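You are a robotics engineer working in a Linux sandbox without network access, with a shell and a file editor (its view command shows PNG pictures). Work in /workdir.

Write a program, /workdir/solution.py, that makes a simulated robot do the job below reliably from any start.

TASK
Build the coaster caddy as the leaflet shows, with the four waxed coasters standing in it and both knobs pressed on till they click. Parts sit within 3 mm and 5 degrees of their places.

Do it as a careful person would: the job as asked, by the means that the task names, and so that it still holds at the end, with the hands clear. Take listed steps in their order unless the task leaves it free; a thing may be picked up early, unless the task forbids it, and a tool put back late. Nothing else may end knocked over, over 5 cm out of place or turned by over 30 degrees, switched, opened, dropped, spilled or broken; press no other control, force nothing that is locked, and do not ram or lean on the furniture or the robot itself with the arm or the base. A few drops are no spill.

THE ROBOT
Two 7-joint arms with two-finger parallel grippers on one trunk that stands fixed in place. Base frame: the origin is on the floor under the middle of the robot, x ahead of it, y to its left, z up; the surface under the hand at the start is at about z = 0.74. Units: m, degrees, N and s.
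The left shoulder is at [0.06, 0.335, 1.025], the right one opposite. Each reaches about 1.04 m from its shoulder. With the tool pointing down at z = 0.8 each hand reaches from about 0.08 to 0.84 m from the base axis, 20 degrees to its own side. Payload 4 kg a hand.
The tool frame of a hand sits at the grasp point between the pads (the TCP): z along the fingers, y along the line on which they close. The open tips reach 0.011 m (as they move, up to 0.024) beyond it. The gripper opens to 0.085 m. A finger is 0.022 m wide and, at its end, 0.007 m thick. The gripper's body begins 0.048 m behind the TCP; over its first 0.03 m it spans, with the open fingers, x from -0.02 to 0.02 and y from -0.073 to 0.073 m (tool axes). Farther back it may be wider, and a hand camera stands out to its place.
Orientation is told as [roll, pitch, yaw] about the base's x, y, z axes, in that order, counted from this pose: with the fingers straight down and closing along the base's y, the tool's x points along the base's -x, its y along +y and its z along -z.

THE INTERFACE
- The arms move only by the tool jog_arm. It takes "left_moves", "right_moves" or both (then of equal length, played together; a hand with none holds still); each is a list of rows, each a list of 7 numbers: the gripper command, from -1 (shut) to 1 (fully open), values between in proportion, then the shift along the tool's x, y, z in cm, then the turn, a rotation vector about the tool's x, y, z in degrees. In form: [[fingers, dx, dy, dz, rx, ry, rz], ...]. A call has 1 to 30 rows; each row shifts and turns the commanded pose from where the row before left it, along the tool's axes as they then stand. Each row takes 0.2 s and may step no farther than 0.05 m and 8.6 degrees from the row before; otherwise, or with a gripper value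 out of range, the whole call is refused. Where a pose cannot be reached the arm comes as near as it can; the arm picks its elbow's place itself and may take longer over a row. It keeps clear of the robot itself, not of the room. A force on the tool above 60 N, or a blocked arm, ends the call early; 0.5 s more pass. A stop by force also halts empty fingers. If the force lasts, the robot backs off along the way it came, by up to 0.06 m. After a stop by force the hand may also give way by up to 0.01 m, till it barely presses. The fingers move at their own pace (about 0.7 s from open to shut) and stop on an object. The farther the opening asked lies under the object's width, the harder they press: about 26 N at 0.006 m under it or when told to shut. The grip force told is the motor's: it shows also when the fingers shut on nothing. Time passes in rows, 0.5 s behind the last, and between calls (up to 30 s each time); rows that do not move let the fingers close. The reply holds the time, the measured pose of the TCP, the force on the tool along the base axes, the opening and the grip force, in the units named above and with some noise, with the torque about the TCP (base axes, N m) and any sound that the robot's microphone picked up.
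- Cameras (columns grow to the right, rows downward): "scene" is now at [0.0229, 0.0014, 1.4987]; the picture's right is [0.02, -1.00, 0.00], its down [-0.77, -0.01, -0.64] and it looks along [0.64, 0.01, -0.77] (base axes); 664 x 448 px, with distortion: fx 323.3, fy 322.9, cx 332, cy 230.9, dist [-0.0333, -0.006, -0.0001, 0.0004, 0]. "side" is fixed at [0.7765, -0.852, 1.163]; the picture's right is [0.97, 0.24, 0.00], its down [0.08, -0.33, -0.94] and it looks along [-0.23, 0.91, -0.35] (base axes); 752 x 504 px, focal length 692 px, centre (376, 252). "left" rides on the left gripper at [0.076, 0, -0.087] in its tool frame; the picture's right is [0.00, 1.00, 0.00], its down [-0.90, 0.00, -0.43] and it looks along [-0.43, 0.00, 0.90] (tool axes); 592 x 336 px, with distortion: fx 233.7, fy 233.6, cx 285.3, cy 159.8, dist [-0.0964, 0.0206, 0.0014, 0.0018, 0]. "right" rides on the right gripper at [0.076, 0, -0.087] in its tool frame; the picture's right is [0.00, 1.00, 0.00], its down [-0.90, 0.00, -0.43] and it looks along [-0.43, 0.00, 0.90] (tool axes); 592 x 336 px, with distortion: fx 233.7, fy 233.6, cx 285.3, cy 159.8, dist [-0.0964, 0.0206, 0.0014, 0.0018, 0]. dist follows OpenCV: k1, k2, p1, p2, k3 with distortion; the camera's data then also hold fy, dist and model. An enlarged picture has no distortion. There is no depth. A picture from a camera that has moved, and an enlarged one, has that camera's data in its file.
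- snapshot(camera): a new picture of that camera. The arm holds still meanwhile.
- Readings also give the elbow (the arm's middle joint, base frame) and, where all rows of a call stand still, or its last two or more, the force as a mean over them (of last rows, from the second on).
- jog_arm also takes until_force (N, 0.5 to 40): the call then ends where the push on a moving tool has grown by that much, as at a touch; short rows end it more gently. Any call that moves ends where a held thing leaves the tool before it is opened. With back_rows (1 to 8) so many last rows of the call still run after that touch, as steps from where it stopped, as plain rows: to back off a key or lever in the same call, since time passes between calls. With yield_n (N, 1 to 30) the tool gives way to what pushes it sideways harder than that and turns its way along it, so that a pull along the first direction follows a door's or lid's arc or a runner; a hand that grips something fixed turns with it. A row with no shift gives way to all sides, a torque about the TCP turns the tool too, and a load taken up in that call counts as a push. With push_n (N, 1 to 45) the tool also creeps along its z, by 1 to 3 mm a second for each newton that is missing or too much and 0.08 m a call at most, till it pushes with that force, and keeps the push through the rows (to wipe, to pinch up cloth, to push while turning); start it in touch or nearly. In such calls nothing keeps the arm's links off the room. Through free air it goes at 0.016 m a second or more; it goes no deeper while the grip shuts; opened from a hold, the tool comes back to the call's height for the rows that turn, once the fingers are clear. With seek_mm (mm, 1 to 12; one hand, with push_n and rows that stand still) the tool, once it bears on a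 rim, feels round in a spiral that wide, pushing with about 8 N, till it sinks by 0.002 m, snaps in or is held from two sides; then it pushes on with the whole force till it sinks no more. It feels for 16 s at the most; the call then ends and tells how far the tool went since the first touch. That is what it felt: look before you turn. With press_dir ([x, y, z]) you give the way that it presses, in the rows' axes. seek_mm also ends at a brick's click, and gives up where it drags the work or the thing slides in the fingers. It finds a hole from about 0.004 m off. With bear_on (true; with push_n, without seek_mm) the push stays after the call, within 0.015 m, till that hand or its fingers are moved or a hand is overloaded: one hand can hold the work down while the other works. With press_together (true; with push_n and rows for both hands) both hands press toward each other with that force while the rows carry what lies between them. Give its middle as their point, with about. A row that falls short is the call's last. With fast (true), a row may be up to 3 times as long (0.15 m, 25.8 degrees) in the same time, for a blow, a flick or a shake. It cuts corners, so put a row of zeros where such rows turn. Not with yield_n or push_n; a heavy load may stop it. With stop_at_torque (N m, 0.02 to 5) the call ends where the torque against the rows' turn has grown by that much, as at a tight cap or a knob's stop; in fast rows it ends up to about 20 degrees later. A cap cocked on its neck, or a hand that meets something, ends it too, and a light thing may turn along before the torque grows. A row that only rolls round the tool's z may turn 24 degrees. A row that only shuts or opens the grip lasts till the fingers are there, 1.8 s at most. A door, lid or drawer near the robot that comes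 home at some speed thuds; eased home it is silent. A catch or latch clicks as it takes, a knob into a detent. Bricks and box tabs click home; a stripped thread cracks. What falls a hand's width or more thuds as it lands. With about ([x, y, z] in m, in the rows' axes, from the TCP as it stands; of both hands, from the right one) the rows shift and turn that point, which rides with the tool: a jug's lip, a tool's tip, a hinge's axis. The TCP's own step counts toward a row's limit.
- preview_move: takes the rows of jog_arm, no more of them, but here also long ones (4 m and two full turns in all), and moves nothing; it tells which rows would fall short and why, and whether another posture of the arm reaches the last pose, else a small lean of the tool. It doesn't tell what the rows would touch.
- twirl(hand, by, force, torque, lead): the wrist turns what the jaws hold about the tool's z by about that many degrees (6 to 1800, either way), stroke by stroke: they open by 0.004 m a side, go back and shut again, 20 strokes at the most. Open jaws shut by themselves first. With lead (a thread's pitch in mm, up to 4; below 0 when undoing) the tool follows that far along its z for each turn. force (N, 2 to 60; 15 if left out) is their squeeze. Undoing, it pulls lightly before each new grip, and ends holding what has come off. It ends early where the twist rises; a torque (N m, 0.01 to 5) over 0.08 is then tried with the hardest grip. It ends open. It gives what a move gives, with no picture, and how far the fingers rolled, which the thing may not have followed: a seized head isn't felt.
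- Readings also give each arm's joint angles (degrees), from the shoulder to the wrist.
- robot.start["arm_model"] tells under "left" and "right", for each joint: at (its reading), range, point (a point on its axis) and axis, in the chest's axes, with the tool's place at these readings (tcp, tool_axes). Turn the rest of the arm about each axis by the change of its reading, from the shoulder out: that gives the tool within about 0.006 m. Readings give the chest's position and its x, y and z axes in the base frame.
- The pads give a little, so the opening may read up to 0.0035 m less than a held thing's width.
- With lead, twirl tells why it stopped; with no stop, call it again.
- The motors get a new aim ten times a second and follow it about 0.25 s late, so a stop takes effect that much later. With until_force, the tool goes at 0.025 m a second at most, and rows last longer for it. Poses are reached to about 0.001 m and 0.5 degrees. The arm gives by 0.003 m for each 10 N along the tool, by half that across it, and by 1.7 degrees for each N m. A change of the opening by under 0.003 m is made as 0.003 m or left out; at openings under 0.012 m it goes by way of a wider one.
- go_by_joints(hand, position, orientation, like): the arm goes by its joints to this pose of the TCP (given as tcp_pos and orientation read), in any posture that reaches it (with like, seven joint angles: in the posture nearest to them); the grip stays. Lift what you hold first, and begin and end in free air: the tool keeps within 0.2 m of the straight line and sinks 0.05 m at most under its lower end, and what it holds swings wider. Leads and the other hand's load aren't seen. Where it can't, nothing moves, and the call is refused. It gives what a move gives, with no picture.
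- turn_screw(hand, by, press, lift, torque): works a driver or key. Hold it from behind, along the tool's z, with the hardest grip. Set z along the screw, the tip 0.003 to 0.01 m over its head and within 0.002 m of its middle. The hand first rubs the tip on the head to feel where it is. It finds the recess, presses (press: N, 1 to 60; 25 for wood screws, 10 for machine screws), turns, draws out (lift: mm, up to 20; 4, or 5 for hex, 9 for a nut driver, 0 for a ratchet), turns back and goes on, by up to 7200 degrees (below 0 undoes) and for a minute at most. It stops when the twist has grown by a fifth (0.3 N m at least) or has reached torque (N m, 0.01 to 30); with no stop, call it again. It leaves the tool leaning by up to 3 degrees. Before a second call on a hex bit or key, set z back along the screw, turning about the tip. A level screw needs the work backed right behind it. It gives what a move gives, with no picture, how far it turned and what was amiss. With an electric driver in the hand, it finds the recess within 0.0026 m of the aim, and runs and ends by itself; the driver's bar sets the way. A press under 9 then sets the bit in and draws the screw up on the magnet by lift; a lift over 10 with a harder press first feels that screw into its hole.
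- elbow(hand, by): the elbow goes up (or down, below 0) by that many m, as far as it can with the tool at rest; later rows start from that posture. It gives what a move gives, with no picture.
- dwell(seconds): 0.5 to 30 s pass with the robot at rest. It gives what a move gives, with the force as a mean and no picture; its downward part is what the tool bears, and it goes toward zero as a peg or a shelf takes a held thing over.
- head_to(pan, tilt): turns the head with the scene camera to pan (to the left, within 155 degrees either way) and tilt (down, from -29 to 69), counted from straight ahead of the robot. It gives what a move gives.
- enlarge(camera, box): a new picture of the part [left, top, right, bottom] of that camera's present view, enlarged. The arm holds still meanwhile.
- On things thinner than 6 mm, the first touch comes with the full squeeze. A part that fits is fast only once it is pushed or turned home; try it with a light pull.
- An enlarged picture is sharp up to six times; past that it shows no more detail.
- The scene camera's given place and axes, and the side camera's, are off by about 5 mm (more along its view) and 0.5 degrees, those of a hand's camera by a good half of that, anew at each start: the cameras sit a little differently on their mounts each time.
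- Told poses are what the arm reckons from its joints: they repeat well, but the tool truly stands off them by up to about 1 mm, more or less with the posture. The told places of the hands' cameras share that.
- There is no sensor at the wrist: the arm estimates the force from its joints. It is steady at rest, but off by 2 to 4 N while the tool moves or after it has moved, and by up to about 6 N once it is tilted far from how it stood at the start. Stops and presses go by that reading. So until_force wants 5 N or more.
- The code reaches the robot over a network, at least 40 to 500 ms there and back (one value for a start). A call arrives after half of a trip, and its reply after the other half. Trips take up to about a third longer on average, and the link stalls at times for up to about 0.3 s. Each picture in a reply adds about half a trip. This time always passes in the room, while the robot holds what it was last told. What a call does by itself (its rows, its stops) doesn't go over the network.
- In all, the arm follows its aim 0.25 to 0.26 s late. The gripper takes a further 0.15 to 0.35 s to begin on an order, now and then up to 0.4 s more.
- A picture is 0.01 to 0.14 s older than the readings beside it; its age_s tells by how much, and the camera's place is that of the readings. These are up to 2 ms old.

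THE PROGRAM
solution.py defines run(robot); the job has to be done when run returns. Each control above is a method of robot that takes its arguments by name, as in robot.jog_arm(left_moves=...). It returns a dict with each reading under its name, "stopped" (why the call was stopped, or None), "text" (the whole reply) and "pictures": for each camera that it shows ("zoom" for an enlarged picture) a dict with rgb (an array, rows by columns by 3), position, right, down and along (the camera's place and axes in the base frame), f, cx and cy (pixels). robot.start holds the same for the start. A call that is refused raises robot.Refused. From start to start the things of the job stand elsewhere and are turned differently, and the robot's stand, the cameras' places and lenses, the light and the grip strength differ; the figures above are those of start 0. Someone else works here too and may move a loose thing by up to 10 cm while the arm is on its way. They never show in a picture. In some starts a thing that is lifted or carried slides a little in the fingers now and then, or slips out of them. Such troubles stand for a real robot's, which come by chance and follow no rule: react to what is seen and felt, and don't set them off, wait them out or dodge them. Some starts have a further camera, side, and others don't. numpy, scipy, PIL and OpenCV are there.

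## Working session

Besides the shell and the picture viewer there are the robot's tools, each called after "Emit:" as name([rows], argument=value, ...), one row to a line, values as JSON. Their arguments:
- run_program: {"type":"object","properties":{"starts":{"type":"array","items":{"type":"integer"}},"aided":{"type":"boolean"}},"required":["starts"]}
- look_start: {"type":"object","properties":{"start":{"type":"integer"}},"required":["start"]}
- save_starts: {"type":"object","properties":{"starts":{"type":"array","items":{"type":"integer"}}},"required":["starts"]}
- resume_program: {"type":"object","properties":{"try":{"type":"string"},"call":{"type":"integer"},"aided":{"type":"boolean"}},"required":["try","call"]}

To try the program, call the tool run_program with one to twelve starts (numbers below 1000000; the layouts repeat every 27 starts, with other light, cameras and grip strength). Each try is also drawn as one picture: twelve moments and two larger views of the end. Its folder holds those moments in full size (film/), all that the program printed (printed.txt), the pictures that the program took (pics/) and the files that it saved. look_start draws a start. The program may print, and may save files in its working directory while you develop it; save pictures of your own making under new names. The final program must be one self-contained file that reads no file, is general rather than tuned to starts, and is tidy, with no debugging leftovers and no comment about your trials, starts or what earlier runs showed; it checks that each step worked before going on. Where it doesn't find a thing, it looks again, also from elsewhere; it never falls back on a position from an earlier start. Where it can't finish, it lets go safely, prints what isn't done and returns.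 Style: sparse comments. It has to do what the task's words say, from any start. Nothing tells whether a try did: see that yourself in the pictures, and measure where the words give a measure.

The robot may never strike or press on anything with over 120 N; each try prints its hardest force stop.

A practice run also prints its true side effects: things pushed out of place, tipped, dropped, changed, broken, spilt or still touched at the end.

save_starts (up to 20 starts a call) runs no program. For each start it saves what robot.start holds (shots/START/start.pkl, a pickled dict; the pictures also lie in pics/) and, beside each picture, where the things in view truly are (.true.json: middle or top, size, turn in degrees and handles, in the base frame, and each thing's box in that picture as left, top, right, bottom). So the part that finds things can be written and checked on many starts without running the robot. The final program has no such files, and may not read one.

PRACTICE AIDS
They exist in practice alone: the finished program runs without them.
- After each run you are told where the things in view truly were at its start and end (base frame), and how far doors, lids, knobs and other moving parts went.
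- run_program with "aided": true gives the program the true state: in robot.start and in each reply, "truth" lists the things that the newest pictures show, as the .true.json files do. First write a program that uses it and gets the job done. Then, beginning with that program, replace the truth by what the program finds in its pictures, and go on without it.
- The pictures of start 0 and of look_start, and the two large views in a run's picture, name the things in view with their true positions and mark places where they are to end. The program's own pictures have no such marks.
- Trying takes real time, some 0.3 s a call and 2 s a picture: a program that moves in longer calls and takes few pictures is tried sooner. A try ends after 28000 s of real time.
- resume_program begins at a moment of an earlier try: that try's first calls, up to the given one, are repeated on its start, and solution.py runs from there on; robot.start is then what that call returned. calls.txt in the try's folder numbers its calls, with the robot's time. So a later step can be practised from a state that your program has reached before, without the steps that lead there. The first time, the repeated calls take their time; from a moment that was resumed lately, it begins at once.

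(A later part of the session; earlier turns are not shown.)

```bash
cd /workdir; cat dev/p3_arm.py
```

```text
# ---------------------------------------------------------------- the arms

CAMERA = camera_pose((0.076, 0, -0.087), (0, 1, 0), (-0.903, 0, -0.43), (-0.43, 0, 0.903))
OPEN = 0.085
TIP = 0.024
UPPER_ARM, FOREARM = 0.421, 0.314
STRIDE = 0.01
SLACK = spread(0.7, 0.7, 0.7, 0.3, 0.3, 0.3)  # between the commanded and the reached pose


def tool(p, yaw, lean=0.0):
    """A tool pose; a lean above 0 tips the wrist toward the camera's side."""
    return pose(p, yaw, -lean) @ DOWN


def wrist(T):
    return T[:3, 3] - 0.31 * T[:3, 2]


def drawn_back(T, by):
    """The tool lifted so that the pads stay in their planes."""
    return shifted(T, by * unit(UP - T[:3, 1] * T[2, 1]))


def touching(T, point, way):
    """The tool, turned as T, where its shut fingers meet a point when they come this way."""
    corner = apply(T, (np.clip(0.1 * way @ T[:3, 0], -0.008, 0.008), 0, TIP - 0.003))
    return shifted(T, point - corner - 0.003 * way)


def swing_and_yaw(T):
    swing = turning(-UP, T[:3, 2])
    return untwist(swing)[3:], heading(inverse(swing) @ T)


def line(A, B, step, turn=7.0):
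    """The poses on the straight way from A to B, without A."""
    distance, angle = gap(A, B)
    count = int(max(1, np.ceil(distance / step), np.ceil(angle / turn)))
    v = untwist(inverse(A) @ B)
    return [A @ twist(v * k / count) for k in range(1, count + 1)]


def paced(poses, step):
    """The same way in even steps, without its first pose."""
    effort = np.cumsum([0.0] + [max(d / step, a / 7.0, 1e-6) for d, a in map(gap, poses, poses[1:])])
    at = np.interp(np.linspace(0, effort[-1], int(effort[-1]) + 2)[1:], effort, np.arange(len(poses)))
    below = np.minimum(at.astype(int), len(poses) - 2)
    return [poses[i] @ twist(untwist(inverse(poses[i]) @ poses[i + 1]) * (s - i)) for i, s in zip(below, at)]


def rows_along(start, path, command):
    """Rows count to two decimals, so each makes up for the rounding of those before it."""
    rows, units = [], np.repeat((0.01, np.pi / 180), 3)
    for T in path:
        row = (untwist(inverse(start) @ T) / units).round(2)
        start = start @ twist(row * units)
        rows.append([command] + row.tolist())
    return rows


class Relief:
    """A height map of obstacles round a level frame, each with its margin to the sides."""
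    CELL, HALF, OVER = 0.002, 400, 0.018

    def __init__(self, frame, off_bench, *groups):
        self.frame, self.off_bench = frame, off_bench
        self.top = np.zeros((2 * self.HALF,) * 2, np.float32)
        for shape, margin in groups:
            top = np.zeros_like(self.top)
            for solid in shape.solids:
                inside = np.zeros(top.shape, np.uint8)
                cv2.fillConvexPoly(inside, cv2.convexHull(self.cells(solid.wire)[:, ::-1].astype(np.int32)), 1)
                i, j = np.nonzero(inside)
                under = apply(frame, np.c_[i - self.HALF, j - self.HALF, 0 * i] * self.CELL)[:, :2]
                roof = solid.planes[solid.planes[:, 2] > 0.05]
                top[i, j] = np.maximum(top[i, j], (-(under @ roof[:, :2].T + roof[:, 3]) / roof[:, 2]).min(1))
            disc = cv2.getStructuringElement(cv2.MORPH_ELLIPSE, (2 * round(margin / self.CELL) + 1,) * 2)
            self.top = np.maximum(self.top, cv2.dilate(top, disc))

    def cells(self, points):
        return np.round(apply(inverse(self.frame), points)[..., :2] / self.CELL).astype(int) + self.HALF

    def levels(self, points, places):
        """How high these points must be lifted to pass over it, when shifted to each of a grid of places."""
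        points = points[np.argsort(points[:, 2])]
        cells = self.cells(points + places[0, 0])
        skip = round(STRIDE / self.CELL)
        rows, columns = (skip * np.arange(n) for n in places.shape[:2])
        level = np.zeros(places.shape[:2])
        for n in np.unique(cells // (2, 2), axis=0, return_index=True)[1]:
            strip = self.top.take(cells[n, 0] + rows, 0, mode="clip").take(cells[n, 1] + columns, 1, mode="clip")
            level = np.maximum(level, strip - points[n, 2])
        return level + self.OVER


class Arm:
    def __init__(self, robot, side):
        self.robot, self.side = robot, side
        self.sign = 1 if side == "left" else -1
        self.shoulder = np.array([0.06, 0.335 * self.sign, 1.025])
        self.rest = tool((0.13, 0.75 * self.sign, 1.08), 130 * self.sign)
        self.home = tool((0.47, 0.22 * self.sign, 1.14), 150 * self.sign)
        self.command, self.stuck, self.clicked = 1.0, False, False
        self.camera, self.camera_match = CAMERA, 0.0
        self.note(robot.start)
        self.aim = self.T

    def note(self, reply):
        roll, pitch, yaw = reply[self.side + "_orientation"]
        self.T = pose(reply[self.side + "_tcp_pos"], yaw, pitch, roll) @ DOWN
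        self.width = reply[self.side + "_gripper_width"]
        self.force = np.array(reply[self.side + "_force"])
        self.joints = reply[self.side + "_joint angles"]
        self.reply, text = reply, reply["text"]
        if "snap" in text or "pop" in text:  # a catch takes, or comes undone
            self.clicked = text.rfind("snap") > text.rfind("pop")

    def azimuth(self, T):
        x, y, _ = wrist(T) - self.shoulder
        return np.degrees(np.arctan2(y, x))

    def winding(self, T, about=165):
        """The tool's yaw against the arm's own direction; the wrist turns through 0 to 360."""
        turn = self.sign * (swing_and_yaw(T)[1] - self.azimuth(T))
        return about + wrap(turn - about)

    def strain(self, T):
        """0 well within reach, 1 at its limit."""
        reach = wrist(T) - self.shoulder
        distance, turn = norm(reach), self.winding(T)
        bend = np.arccos(np.clip((distance ** 2 + FOREARM ** 2 - UPPER_ARM ** 2) / (2 * distance * FOREARM), -1, 1))
        rise = np.arcsin(reach[2] / distance) - bend
        fold = np.degrees(np.arccos(np.r_[unit(reach[:2]) * np.cos(rise), np.sin(rise)] @ T[:3, 2]))
        return max(0.0, (distance - 0.67) / 0.055, (0.34 - distance) / 0.07, (10 - turn) / 28, (turn - 310) / 40,
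                   (fold - 98) / 16, (25 - fold) / 25, (0.22 - norm(wrist(T)[:2])) / 0.12)

    def lifting_strain(self, T):
        return max(self.strain(T), self.strain(raised(T, 0.08)))

    def turns(self, A, B, shares, from_here, loaded=True):
        """Orientations between those of A and B, the way that the wrist can turn. A load stays upright."""
        turn_a = self.winding(A, 180 - self.joints[6]) if from_here else self.winding(A)
        yaws = self.azimuth(A) + self.sign * turn_a, self.azimuth(B) + self.sign * self.winding(B)
        turns = []
        for s in shares:
            yaw = yaws[0] + s * (yaws[1] - yaws[0])
            a, b = (apply(pose(yaw=loaded * (yaw - own)), swing_and_yaw(T)[0]) for T, own in zip((A, B), yaws))
            turns.append(twist(np.r_[0, 0, 0, a + s * (b - a)]) @ tool((0, 0, 0), yaw))
        return turns

    def sweep(self, A, B):
        """The poses from A to B, round the shoulder."""
        ends = np.array([wrist(A), wrist(B)]) - self.shoulder
        shares = np.linspace(0, 1, 25)
        places = ends[0] + np.outer(shares, ends[1] - ends[0])
        places[:, :2] = unit(places[:, :2]) * np.maximum(norm(places[:, :2]), min(0.32, *norm(ends[:, :2])))[:, None]
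        turns = self.turns(A, B, shares, True, False)
        return paced([shifted(R, p + self.shoulder - wrist(R)) for R, p in zip(turns, places)], 0.035)

    def lowest_way(self, A, B, hand, load, relief, from_here):
        """The way from A to over B that keeps a load low over a relief, and over the bench.

        Returns its poses, how many of them lead up to its last roomy place, and its cost.
        """
        fine = self.turns(A, B, np.linspace(0, 1, 9), from_here)
        turns = self.turns(A, B, np.linspace(0, 1, int(8 * gap(*fine[:2])[1] / 7) + 2), from_here)
        frame = pose((*B[:2, 3], 0), heading(relief.frame))
        start = apply(inverse(frame), A[:3, 3])[:2] / STRIDE
        first = np.floor(np.minimum(start, 0)).astype(int) - 22
        size = np.ceil(np.maximum(start, 0)).astype(int) + 23 - first
        places = apply(frame, np.pad((np.moveaxis(np.indices(size), 0, -1) + first) * STRIDE, ((0, 0), (0, 0), (0, 1))))
        level = np.array([relief.levels(apply(R, (hand + load).points()), places) for R in turns])
        level[1:-1] = ndimage.maximum_filter(level, (1, 3, 3))[1:-1]
        roomy = ndimage.maximum_filter(level, (1, 3, 3))
        reach = np.array([norm(places + z[..., None] * UP + wrist(R) - self.shoulder) for R, z in zip(turns, level)])
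        brink = np.array([relief.off_bench(places + apply(R, load.middle())) for R in turns]) + 0.06
        toll = 1 + ((level + roomy) / 2 - level.min()) / 0.03
        toll += (np.maximum(abs(reach - 0.51) - 0.15, 0) / 0.02) ** 2 + (np.maximum(brink, 0) / 0.02) ** 2
        index = np.arange(level.size).reshape(level.shape)
        links = []
        for move in product((0, 1), (-1, 0, 1), (-1, 0, 1)):
            here, there = (tuple(slice(max(m, 0), n + min(m, 0)) for m, n in zip(way, level.shape)) for way in (-np.array(move), move))
            cost = STRIDE * norm(np.array(move)) * (toll[here] + toll[there]) / 2 + abs(level[here] - level[there])
            links += [np.c_[cost.ravel(), index[there].ravel(), index[here].ravel()]] if any(move) else []
        cost, there, here = np.vstack(links).T
        graph = sparse.csr_matrix((cost, (there.astype(int), here.astype(int))), (level.size,) * 2)
        left, onward = sparse.csgraph.dijkstra(graph, indices=index[(-1, *-first)], return_predecessors=True)
        i, j = np.floor(start).astype(int) - first
        nodes = [min(index[0, i:i + 2, j:j + 2].ravel(), key=lambda node: left[node] + level.flat[node])]
        while onward[nodes[-1]] >= 0:
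            nodes.append(onward[nodes[-1]])
        k, i, j = np.unravel_index(nodes, level.shape)
        need = ndimage.maximum_filter1d(level[k, i, j], 3)
        need[0], need[-1] = max(need[0], A[2, 3]), max(need[-1], B[2, 3])
        count = np.arange(len(nodes))
        z = (need - 0.012 * abs(count[:, None] - count)).max(1)
        way = [shifted(turns[k[n]], places[i[n], j[n]] + z[n] * UP) for n in count]
        rise = line(A, raised(A, z[0] - A[2, 3]), 0.006)
        return rise + way, len(rise) + max(count[roomy[k, i, j] < z + 0.002], default=0) + 1, left[nodes[0]]

    def can_follow(self, path):
        pieces = np.array_split(np.arange(len(path)), min(len(path), 29))
        path = [path[max(piece, key=lambda i: self.strain(path[i]))] for piece in pieces] + path[-1:]
        try:
            reply = self.robot.preview_move(**{self.side + "_moves": rows_along(self.aim, path, self.command)})
        except self.robot.Refused:
            return False
        return "fall short" not in reply["text"]

    def jog(self, path, **options):
        """One call. Its rows count from the commanded pose, which is followed here as aim."""
        self.note(self.robot.jog_arm(**{self.side + "_moves": rows_along(self.aim, path, self.command)}, **options))
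        lag = untwist(inverse(self.T) @ path[-1])
        if "row's line" in self.reply["text"]:
            way = [T for A, B in zip([self.aim] + path, path) for T in line(A, B, 0.0003)]
            nearest = min(way, key=lambda T: norm(T[:3, 3] - self.T[:3, 3]))
            self.aim = self.T @ twist(np.clip(untwist(inverse(self.T) @ nearest), -SLACK, SLACK))
        elif self.reply["stopped"] or norm(lag[:3]) > 0.004:
            self.aim = self.T
        elif "until_force" in options or gap(self.aim, path[-1])[0] < 0.001:
            self.aim = path[-1]
        else:
            self.aim = self.T @ twist(np.clip(0.7 * lag, -SLACK, SLACK))
        return self.reply["stopped"]

    def follow(self, path, **options):
        """Goes through these poses; returns why it stopped early, or None."""
        for first in range(0, len(path), 27):
            chunk = path[first:first + 27]
            chunk = (line(self.aim, chunk[0], 0.048, 8.3) + chunk[1:])[:30]
            stopped = self.jog(chunk, **options)
            self.stuck = "out of reach" in self.reply["text"]
            if stopped or self.stuck:
                return stopped or "the pose is out of reach"
        return None

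    def tangled(self):
        return self.stuck or self.joints[1] < -12 or abs(self.joints[2]) > 90

    def go_home(self):
        self.note(self.robot.go_by_joints(hand=self.side, position=self.home[:3, 3].tolist(), orientation=[0, 0, 150 * self.sign],
                                          like=[15, 16, 0, 72, 0, 92, 15]))
        self.aim, self.stuck = self.T, False

    def grip(self, opening):
        self.command = float(np.clip(2 * opening / OPEN - 1, -1, 1))
        self.jog([self.aim] * 2)

    def look(self):
        self.note(self.robot.dwell(seconds=0.5))
        data = self.robot.snapshot(camera=self.side)["pictures"][self.side]
        self.calibrate(data)
        return Picture(data, self.T @ self.camera, finger_shape(self.width).moved(self.T))

    def calibrate(self, data):
        """Finds how the camera sits on the hand from the open pads, till they have shown clearly."""
        if self.width < OPEN - 0.001 or self.camera_match > 0.8:
            return
        pads, picture = draw_pads().moved(inverse(CAMERA)), Picture(data, pose())
        for shift in product((0, -0.004, 0.004), (0, -0.004, 0.004), (0, -0.007, 0.007)):
            found = fit([picture], Guess(pads, pose(shift), spread(2.2, 2.2, 6, 0.17, 0.17, 0.17)), reach=0.003)
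            if found.match > self.camera_match:
                self.camera, self.camera_match = CAMERA @ inverse(found.T), found.match
```

```bash
cd /workdir; cat dev/dbg.py; cat dev/resume.sh; grep -n "PLAN\|TROUBLE\|LOCATED\|STATE" runs/050_start92/log.txt | cut -c1-220 | head -40
```

```text
# ---- development hooks (not part of the final program)
import pickle, time, traceback
_L = open("log.txt", "w")
_T0 = time.time()
np.set_printoptions(precision=2, suppress=True, linewidth=220)
def LOG(*a):
    print("%4.0f" % (time.time() - _T0), *a, file=_L, flush=True)
def _show(v): return np.r_[v[:3] * 1000, np.degrees(v[3:])]
def _p(T): return "(%.1f %.1f %.1f | %s)" % (*(T[:3, 3] * 1000), np.round(Rotation.from_matrix(T[:3, :3]).as_euler("xyz", degrees=True), 1))
_N = [0, 0]
_JOB = [None]
class _Spy:
    def __init__(s, robot):
        s._r = robot; s.start = robot.start; s.Refused = robot.Refused; s.truth = robot.start.get("truth")
    def __getattr__(s, name):
        f = getattr(s._r, name)
        def call(**k):
            _N[0] += 1
            try:
                r = f(**k)
            except s.Refused as e:
                LOG("  #%d" % _N[0], name, "REFUSED", e); raise
            if name == "jog_arm":
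                side = "left" if "left_moves" in k else "right"
                extra = {a: b for a, b in k.items() if not a.endswith("moves")}
                known = ("clock", "left_", "right_", "chest", "head", "left joints", "right joints")
                rest = [l for l in r["text"].split("\n") if l.strip() and not l.startswith(known) and not l.startswith("truth")]
                LOG("  #%d t%.0f" % (_N[0], r["clock"]), side[0], len(k[side + "_moves"]), extra or "", r[side + "_tcp_pos"], r[side + "_orientation"], "F", r[side + "_force"], "w", r[side + "_gripper_width"], "J", np.round(r[side + "_joint angles"]).astype(int), "STOP" if r["stopped"] else "", " ".join(rest).replace("the force on the tool changed by as much as was asked; the commanded pose now lies on the row's line, as far along as the tool got", "F")[:400])
            elif name == "preview_move":
                LOG("  #%d" % _N[0], "preview", r["text"][:160].replace("\n", " "))
            elif name in ("snapshot", "enlarge"):
                s.truth = r.get("truth")
                LOG("  #%d" % _N[0], name, k.get("camera"))
            return r
        return call
def _wrap(cls, name, after):
    f = getattr(cls, name)
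    def g(self, *a, **k):
        r = f(self, *a, **k); after(self, r, *a); return r
    setattr(cls, name, g)
def _state(tag, picture):
    job = _JOB[0]; b = job.bench
    st = dict(tag=tag, call=_N[0], data=picture.data, T=picture.T, hand=[(a.side, a.T, a.width) for a in job.arms], base=b.base, fixed=dict(b.fixed), rough=set(b.rough),
              loose=[(p.kind.name, p.T, p.rough) for p in b.loose], fitted=[(p.kind.name, p.T) for p in b.fitted],
              held=job.holding and (job.holding.arm.side, job.holding.part.kind.name, job.holding.G), row=b.row, spot=job.spot, truth=job.robot.truth)
    pickle.dump(st, open("p%03d.pkl" % _N[0], "wb"))
_wrap(Arm, "look", lambda s, r: _state(s.side, r))
_wrap(Job, "overview", lambda s, r, *a: _state("scene", r))
_cal = Arm.calibrate
def _cal2(s, data):
    m = s.camera_match; _cal(s, data)
    if m != s.camera_match: LOG("calibrate", s.side, round(s.camera_match, 2), _show(untwist(inverse(CAMERA) @ s.camera)))
Arm.calibrate = _cal2
_wrap(Job, "choose", lambda s, r, *a: LOG("PLAN", r.part.kind.name, type(r.grip).__name__, r.arm.side, "cost %.2f" % r.cost, "part", _p(r.part.T), "grip", _p(r.grip.T @ DOWN), "rock %.0f" % gap(r.grip.rock, np.eye(4))[1], "seat", r.seat is not None and _p(r.seat), r.tilt))
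_fit = fit
def fit(pictures, guess, *a, **k):
    r = _fit(pictures, guess, *a, **k)
    import sys
    caller = sys._getframe(1).f_code.co_name
    if caller == "refit": caller = sys._getframe(2).f_code.co_name
    if caller not in ("detect", "<genexpr>", "calibrate", "tried", "lies_down"):
        LOG("    fit", caller, "sup %.2f m %.2f n %d" % (r.support, r.match, r.seen), "chg", _show(r.change), _p(r.T))
    return r
def _truth(s, r, *a):
    for t in s.robot.truth or []:
        if "caddy" in t["name"] and "leaflet" not in t["name"] or "waxed" in t["name"]:
            b = s.bench.base
            if norm(np.array(t["centre"][:2]) - b[:2, 3]) < 0.09:
                LOG("      true", t["name"], np.round(apply(inverse(b), t["centre"]) * 1000, 1), "yaw", round(wrap(t["yaw"] - heading(b)), 1), "tilt", t["tilt"])
_wrap(Job, "sits_right", _truth)
def _held_truth(s, r, *a):
    arm, part, G = a[0].arm, a[0].part, a[0].G
    mid = {"end piece": 0.071, "rail": 0.011, "coaster": 0.0475, "handle bar": 0.006, "knob": 0.011}[part.kind.name]
    c = apply(arm.T @ G, (0, 0, mid))
    ts = [t for t in s.robot.truth or [] if part.kind.name in t["name"]]
    if ts:
        t = min(ts, key=lambda t: norm(t["centre"] - c))
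        bs = [u for u in s.robot.truth if u["name"] == "caddy base"]
        eb = (bs[0]["centre"] - apply(s.bench.base, (0, 0, -0.01))) if bs else np.zeros(3)
        LOG("      HELD true-believed", np.round((t["centre"] - c) @ (arm.T @ G)[:3, :3] * 1000, 1), "tilt", t["tilt"], "rel", np.round((t["centre"] - c - eb) @ (arm.T @ G)[:3, :3] * 1000, 1))
_wrap(Watch, "slid", lambda s, r, *a: LOG("    SLIDE" if r else "    held", "[ %d ] weight %.2f" % (not r, s.weight.sum())))
_wrap(Arm, "go_home", lambda s, r, *a: LOG("NOTE home", s.side, s.joints, s.reply["stopped"], _p(s.T)))
_sight = Job.sight
def _sight2(self, plan):
    try: _sight(self, plan)
    finally: _held_truth(self, None, plan)
Job.sight = _sight2
def _touched(s, r, plan):
    LOG("NOTE touch", r); s.robot.snapshot(camera=plan.arm.side) if s.robot.truth else 0; _truth(s, r)
_wrap(Job, "press_home", _touched)
_wrap(Bench, "lies_down", lambda s, r, *a: r and LOG("NOTE lies down"))
_wrap(Job, "feel_top", lambda s, r, *a: LOG("NOTE proud %.1f" % (r * 1000)))
_wrap(Job, "pushes", lambda s, r, *a: LOG("NOTE pushes", [(e, _p(T @ DOWN)) for e, T in r]))
_wrap(Job, "standing", lambda s, r, *a: LOG("      at", r[0], "h %.1f" % (r[1] * 1000)))
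_KINDS = {k.name: k for k in STEPS}
def _dump(job):
    b = job.bench
    pickle.dump(dict(base=b.base, fixed=b.fixed, rough=b.rough, row=b.row, keep_off=[(q.planes, q.wire) for q in b.keep_off.solids],
                     loose=[(p.kind.name, p.T, p.rough, p.stray) for p in b.loose], fitted=[(p.kind.name, p.T) for p in b.fitted], spot=job.spot,
                     arms=[(a.camera, a.aim, a.command) for a in job.arms]), open("s%03d.pkl" % _N[0], "wb"))
    LOG("STATE at call", _N[0])
def _restore(job, st):
    b = job.bench
    b.base, b.fixed, b.rough, b.keep_off = st["base"], st["fixed"], st["rough"], Shape([Solid(*q) for q in st["keep_off"]])
    b.row = st["row"]
    job.spot = st.get("spot"); b.loose = [Part(_KINDS[n], *r) for n, *r in st["loose"]]; b.fitted = [Part(_KINDS[n], T, clicked=True) for n, T in st["fitted"]]
    for a, v in zip(job.arms, st["arms"]): a.camera, a.aim, a.command = v; a.camera_match = 1
_fit_one = Job.fit_one
def _fit_one2(self, kind):
    _dump(self); return _fit_one(self, kind)
Job.fit_one = _fit_one2
def _located(s, r, pictures, kind, spot):
    b = s
    LOG("LOCATED", kind.name, r, "loose", [(_p(p.T), np.round(p.middle() * 1000, 1)) for p in b.loose if p.stray], "fitted", len(b.fitted))
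    LOG("      truth", [(t["centre"], t.get("yaw"), t.get("tilt")) for t in _JOB[0].robot.truth or [] if kind.name in t["name"]])
_wrap(Bench, "find_stray", _located)
_loc = locate
def locate(*a):
    r = _loc(*a); LOG("  locate", r and "score %.2f match %.2f n %d %s" % (r.score, r.match, r.seen, _p(r.T))); return r
_step = Job.do_step
Job.do_step = lambda self, kind: self.bench.free_seats(kind) and _step(self, kind)
_init = Job.__init__
def _init2(self, robot):
    _JOB[0] = self; _init(self, robot)
Job.__init__ = _init2
_tinit = Trouble.__init__
Trouble.__init__ = lambda s, *a: ("couldn't be taken" in a[0] or LOG("TROUBLE", *a), _tinit(s, *a))[1]
_run = run
def run(robot):
    spy = _Spy(robot)
    _run(spy)
    if _JOB[0].bench.free_seats(KNOB) and spy.truth:
        for cam in ("left", "right", "scene"):
            r = spy.snapshot(camera=cam)
            LOG("FINAL", cam, [(t["name"], t["centre"], t.get("yaw"), t.get("tilt")) for t in r["truth"] if "caddy" in t["name"] or "waxed" in t["name"]])
    LOG("end")
#!/bin/sh
# resume.sh RUN CALL [extra file]: dev build that takes up the state saved at that call
cd /workdir; cat dev/p[0-9]_*.py dev/dbg.py > solution.py
python3 - $1 $2 >> solution.py <<'P'
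import sys,base64
d=base64.b64encode(open('/workdir/runs/%s/s%03d.pkl'%(sys.argv[1],int(sys.argv[2])),'rb').read()).decode()
print('import base64\n_ST = pickle.loads(base64.b64decode("%s"))\n_N[0] = %d\nJob.survey = lambda self: _restore(self, _ST)'%(d,int(sys.argv[2])))
P
[ -n "$3" ] && cat $3 >> solution.py
python3 -m py_compile solution.py
7:  25 STATE at call 5
9:  30 PLAN end piece Grip right cost 0.64 part (532.9 -170.0 760.0 | [0.  0.  0.4]) grip (0.0 0.0 123.0 | [0. 0. 0.]) rock 0 seat (66.0 0.0 0.0 | [  0.   0. -90.]) 0
47:  86 STATE at call 28
49:  88 PLAN end piece Grip right cost 0.34 part (536.6 -236.3 760.0 | [0. 0. 0.]) grip (0.0 0.0 123.0 | [0. 0. 0.]) rock 0 seat (-66.0 0.0 0.0 | [  0.   0. -90.]) 0
86: 138 STATE at call 50
88: 143 PLAN rail Grip right cost 0.40 part (369.5 134.9 740.0 | [ 0.   0.  88.7]) grip (0.0 0.0 29.0 | [  0.   0. 180.]) rock 0 seat (0.0 55.0 16.0 | [0. 0. 0.]) 0
105: 167 TROUBLE the rail slipped out
135: 228 LOCATED rail True loose [('(377.4 110.5 745.0 | [90.  -0.  87.1])', array([388.4, 110. , 745. ]))] fitted 2
137: 228 STATE at call 90
142: 243 PLAN rail Roll right cost 4.11 part (377.4 110.5 745.0 | [90.  -0.  87.1]) grip (-35.0 24.3 21.4 | [ 70.   0. 180.]) rock 0 seat False 0.0
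197: 357 LOCATED rail True loose [('(366.0 110.8 745.0 | [90.   0.  86.8])', array([376.9, 110.1, 745. ]))] fitted 2
199: 357 STATE at call 143
204: 371 PLAN rail Roll right cost 2.38 part (366.0 110.8 745.0 | [90.   0.  86.8]) grip (0.0 24.3 21.4 | [ 70.   0. 180.]) rock 0 seat False 0.0
260: 484 LOCATED rail True loose [('(357.5 109.4 745.0 | [-90.   -0.  -93.2])', array([368.5, 108.8, 745. ]))] fitted 2
262: 484 STATE at call 197
267: 503 PLAN rail Roll right cost 1.70 part (357.5 109.4 745.0 | [-90.   -0.  -93.2]) grip (-0.0 -24.3 21.4 | [70.  0.  0.]) rock 0 seat False 0.0
323: 628 LOCATED rail True loose [('(346.2 109.0 745.0 | [90.   0.  87.6])', array([357.1, 108.5, 745. ]))] fitted 2
325: 628 STATE at call 251
330: 643 PLAN rail Roll right cost 1.71 part (346.2 109.0 745.0 | [90.   0.  87.6]) grip (35.0 24.3 21.4 | [ 70.   0. 180.]) rock 0 seat False 0.0
390: 767 LOCATED rail True loose [('(334.3 108.0 745.0 | [90.   0.  88.1])', array([345.3, 107.6, 745. ]))] fitted 2
392: 767 STATE at call 309
399: 786 PLAN rail Roll right cost 2.38 part (334.3 108.0 745.0 | [90.   0.  88.1]) grip (35.0 24.3 21.4 | [ 70.   0. 180.]) rock 0 seat False 0.0
454: 893 LOCATED rail True loose [('(326.8 105.8 745.0 | [90.   0.  88.1])', array([337.8, 105.4, 745. ]))] fitted 2
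456: 893 STATE at call 364
458: 903 PLAN rail Grip left cost 0.18 part (326.8 105.8 745.0 | [90.   0.  88.1]) grip (0.0 21.0 11.0 | [-90.   0.   0.]) rock 0 seat False 0.0
476: 955 STATE at call 381
478: 957 PLAN rail Roll left cost 0.09 part (332.1 -204.5 745.0 | [90.   0.  90.7]) grip (0.0 24.3 21.4 | [-70.   0.   0.]) rock 0 seat False 0.0
530:1072 LOCATED rail True loose [('(310.4 -204.7 745.0 | [90.   0.  91.3])', array([ 321.4, -204.4,  745. ]))] fitted 2
532:1072 STATE at call 430
534:1085 PLAN rail Grip right cost 0.45 part (310.4 -204.7 745.0 | [90.   0.  91.3]) grip (0.0 21.0 11.0 | [-90.   0.   0.]) rock 0 seat False 0.0
552:1125 STATE at call 446
561:1145 PLAN rail Grip right cost 0.38 part (394.0 -239.2 745.0 | [ 90.    0.  120.7]) grip (0.0 21.0 11.0 | [ 90.   0. 180.]) rock 0 seat False 0.0
581:1193 STATE at call 469
586:1202 PLAN rail Roll left cost 1.36 part (332.1 -204.5 745.0 | [90.   0.  90.7]) grip (0.0 24.3 21.4 | [-70.   0.   0.]) rock 0 seat False 0.0
640:1312 LOCATED rail True loose [('(308.7 -202.9 745.0 | [90.  -0.  90.2])', array([ 319.7, -202.9,  745. ]))] fitted 2
642:1312 STATE at call 524
644:1322 PLAN rail Grip right cost 0.46 part (308.7 -202.9 745.0 | [90.  -0.  90.2]) grip (4.4 22.1 11.0 | [ 90.   0. 168.]) rock 0 seat False 0.0
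663:1368 STATE at call 541
667:1373 PLAN rail Roll right cost 1.82 part (358.0 125.9 745.0 | [90.   0.  90.7]) grip (0.0 24.3 21.4 | [ 70.   0. 180.]) rock 0 seat False 0.0
722:1469 LOCATED rail True loose [('(311.8 124.1 745.0 | [90.  0. 90.])', array([322.8, 124.1, 745. ]))] fitted 2
```

```bash
cd /workdir; sed -n 476,500p runs/050_start92/log.txt | cut -c1-260; echo; grep -n "PLAN rail Roll" -A 22 runs/039_start13/log.txt | cut -c1-260 | head -40
```

```text
 955 STATE at call 381
 957   #382 preview every row is in reach
 957 PLAN rail Roll left cost 0.09 part (332.1 -204.5 745.0 | [90.   0.  90.7]) grip (0.0 24.3 21.4 | [-70.   0.   0.]) rock 0 seat False 0.0
 957   #383 preview every row is in reach
 958   #384 t682 l 1  [0.3327, -0.2039, 0.8356] [-0.3, 0.0, 90.8] F [0.4, 0.6, -1.2] w 0.0341 J [60 50 -7 68  6 62 22]  
 960   #385 t683 l 3  [0.374, -0.204, 0.8258] [20.0, 0.0, 90.8] F [-1.6, -0.2, 1.1] w 0.0852 J [ 47  65 -15  43  -3  85  35]  
 964   #387 snapshot left
 964     fit check_part sup 0.89 m 0.59 n 136 chg [-1.61  1.95 -0.41 -0.02 -0.05 -0.16] (392.3 -72.1 739.6 | [-0.  -0.  -0.2])
 964     fit check_part sup 0.89 m 0.59 n 136 chg [ 0.37  1.97 -0.41 -0.02 -0.05 -0.17] (392.2 -72.1 739.6 | [-0.  -0.  -0.2])
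 964     fit check_part sup 0.32 m 0.19 n 145 chg [-1.35  0.36 -0.54 -0.06  0.01  1.11] (330.8 -204.1 744.5 | [-0.1  0.   1.1])
 964     fit check_part sup 0.98 m 0.86 n 145 chg [-0.87  0.38 -0.83 -0.07  0.04  0.31] (321.3 -204.1 744.2 | [-0.1  0.   0.3])
 966   #388 t687 l 4  [0.3655, -0.2031, 0.8222] [20.0, 0.0, 90.7] F [-0.8, 0.4, 0.6] w 0.0204 J [ 47  64 -15  46  -3  83  35]  
 970   #389 t689 l 11 {'until_force': 10} [0.347, -0.2032, 0.772] [20.0, -0.1, 91.2] F [-0.6, 0.2, 2.9] w 0.0204 J [ 48  66 -15  52  -3  75  34]  
 972   #390 t691 l 3  [0.3425, -0.2039, 0.7715] [20.0, 0.0, 91.2] F [0.4, 0.7, 2.7] w 0.0204 J [ 48  66 -15  53  -3  74  34]  
 974   #391 t692 l 5  [0.3431, -0.204, 0.7676] [20.0, 0.0, 91.2] F [-0.1, 0.1, 3.1] w 0.0204 J [ 48  66 -15  52  -3  74  34]  
 976   #392 t694 l 2  [0.3431, -0.2046, 0.7684] [20.1, 0.0, 91.2] F [-0.6, 0.3, 5.3] w 0.016 J [ 48  66 -15  52  -3  74  34]  
 980   #393 t696 l 6  [0.327, -0.2036, 0.7732] [1.0, -0.1, 91.1] F [2.2, 0.8, 3.4] w 0.0152 J [60 55 -7 71  6 55 22]  
 983   #394 t697 l 5  [0.3109, -0.2048, 0.7753] [-18.4, 0.4, 91.1] F [0.7, 0.5, 6.5] w 0.0156 J [78 52  8 82 17 42  3]  
 987   #395 t700 l 5  [0.2988, -0.2042, 0.7699] [-37.6, -0.1, 90.9] F [2.7, 1.7, 1.9] w 0.0156 J [ 92  56  14  87  41  43 -28]  
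 990   #396 t702 l 4  [0.2901, -0.2044, 0.7655] [-53.0, -0.2, 91.2] F [1.6, 0.8, 1.4] w 0.0156 J [ 94  63   4  85  63  58 -51]  
 991   #397 t703 l 1  [0.2889, -0.205, 0.7659] [-53.0, -0.2, 91.1] F [2.1, 1.5, 3.0] w 0.0156 J [ 94  63   4  85  63  59 -51]  
 993   #398 t704 l 1  [0.2866, -0.2045, 0.7656] [-53.0, -0.2, 91.1] F [2.8, 1.2, 1.7] w 0.0156 J [ 94  63   4  85  63  59 -51]  
 993   #399 t705 l 1  [0.285, -0.2047, 0.7664] [-53.0, 0.0, 90.8] F [1.5, 2.2, 2.1] w 0.0156 J [ 94  62   4  86  63  58 -52]  
 994   #400 t706 l 1  [0.2834, -0.2041, 0.7668] [-53.0, 0.1, 90.8] F [2.1, 0.8, 1.8] w 0.0156 J [ 94  62   3  86  64  59 -52]  
 996   #401 t707 l 2  [0.2837, -0.2041, 0.7667] [-53.0, 0.0, 90.9] F [1.9, 1.0, 2.0] w 0.0264 J [ 94  62   3  86  64  59 -52]  

95: 367 PLAN rail Roll left cost 0.81 part (289.6 55.8 745.0 | [-90.    0.  -60.1]) grip (-35.0 -24.3 21.4 | [-70.   0. 180.]) rock 0 seat False 0.0
96- 367   #191 preview every row is in reach
97- 368   #192 t368 l 2  [0.2894, 0.056, 0.8588] [0.1, 0.1, 119.9] F [1.7, 0.3, -0.2] w 0.034 J [ 36  24 -18 118  12  39  -2]  
98- 369   #193 t370 l 3  [0.3079, 0.1074, 0.8861] [19.8, 0.2, 119.9] F [1.7, 0.5, -0.7] w 0.0851 J [  4  27 -30 114  -6  52  31]  
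99- 372   #195 snapshot left
100- 372     fit check_part sup 0.11 m 0.12 n 133 chg [ 0.72 -0.67  0.11  0.01  0.01  0.4 ] (290.3 55.2 745.1 | [0.  0.  0.4])
101- 373     fit check_part sup 0.96 m 0.79 n 134 chg [ 0.03  0.38 -0.91 -0.07  0.    0.18] (279.6 50.2 744.1 | [-0.1  0.   0.2])
102- 374   #196 t374 l 5  [0.3189, 0.1132, 0.879] [19.9, 0.2, 119.8] F [2.2, -0.1, 0.0] w 0.0212 J [  3  29 -30 113  -5  52  32]  
103- 376   #197 t379 l 23 {'until_force': 10} [0.284, 0.0938, 0.7725] [20.3, -0.2, 120.3] F [0.9, -0.8, -0.2] w 0.0212 J [ 11  41 -26 121  -2  30  29]  
104- 377   #198 t380 l 3  [0.2805, 0.0911, 0.7714] [20.2, -0.2, 120.3] F [1.2, 0.0, -0.5] w 0.0212 J [ 12  41 -26 122  -2  29  28]  
105- 378   #199 t382 l 5  [0.2809, 0.0913, 0.7677] [20.3, -0.1, 120.3] F [1.6, -0.4, 1.2] w 0.0212 J [ 12  42 -26 122  -2  29  28]  
106- 379   #200 t383 l 2  [0.28, 0.0914, 0.7684] [20.0, 0.2, 120.3] F [1.4, 0.1, 5.0] w 0.0168 J [ 12  42 -26 122  -2  28  28]  
107- 382   #201 t385 l 6  [0.2664, 0.0832, 0.7737] [0.8, -0.1, 119.9] F [2.8, 0.6, 5.1] w 0.0161 J [ 46  32  -5 129   5  19   6]  
108- 384   #202 t387 l 5  [0.2528, 0.0753, 0.7756] [-18.5, -0.1, 120.3] F [0.9, 1.1, 10.1] w 0.0161 J [ 88  36  24 130  13  19 -20]  
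109- 388   #203 t390 l 5  [0.2423, 0.0691, 0.7732] [-37.9, -0.1, 120.3] F [0.4, 0.0, 11.6] w 0.0168 J [ 94  45  10 124  45  39 -68]  
110- 391   #204 t392 l 4  [0.2354, 0.0651, 0.7681] [-53.4, 0.0, 120.1] F [-1.2, 0.2, 16.1] w 0.0173 J [ 92  56  -4 116  52  61 -85]  
111- 393   #205 t393 l 1  [0.2352, 0.065, 0.768] [-53.6, 0.1, 120.1] F [0.4, 1.0, 14.9] w 0.0177 J [ 92  56  -6 116  53  62 -86]  
112- 394   #206 t395 l 1  [0.2333, 0.0639, 0.7687] [-54.3, 0.2, 120.2] F [0.3, 0.2, 5.7] w 0.0161 J [ 92  56  -6 116  52  63 -86] STOP stopped in row 1 (left hand): the held thing left the tool; the commanded pose is now the measured one
113- 395   #207 t396 l 1  [0.2313, 0.0628, 0.7689] [-53.1, 0.0, 120.2] F [-0.5, 0.3, 9.3] w 0.0168 J [ 92  56  -6 116  52  62 -85]  
114- 396   #208 t397 l 1  [0.228, 0.0608, 0.7678] [-53.1, 0.0, 120.2] F [-1.8, -1.2, 12.8] w 0.0168 J [ 92  56  -6 115  52  63 -85]  
115- 397   #209 t399 l 2  [0.2281, 0.061, 0.7688] [-53.6, 0.0, 120.2] F [1.1, 0.2, 4.0] w 0.0265 J [ 92  56  -6 115  52  63 -85]  
116- 399   #210 t402 l 9  [0.2245, 0.0586, 0.8078] [-52.8, 0.1, 120.1] F [-0.5, 0.4, 1.6] w 0.0269 J [ 92  50  -8 116  50  66 -81]  
117- 399   #211 preview every row is in reach
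```

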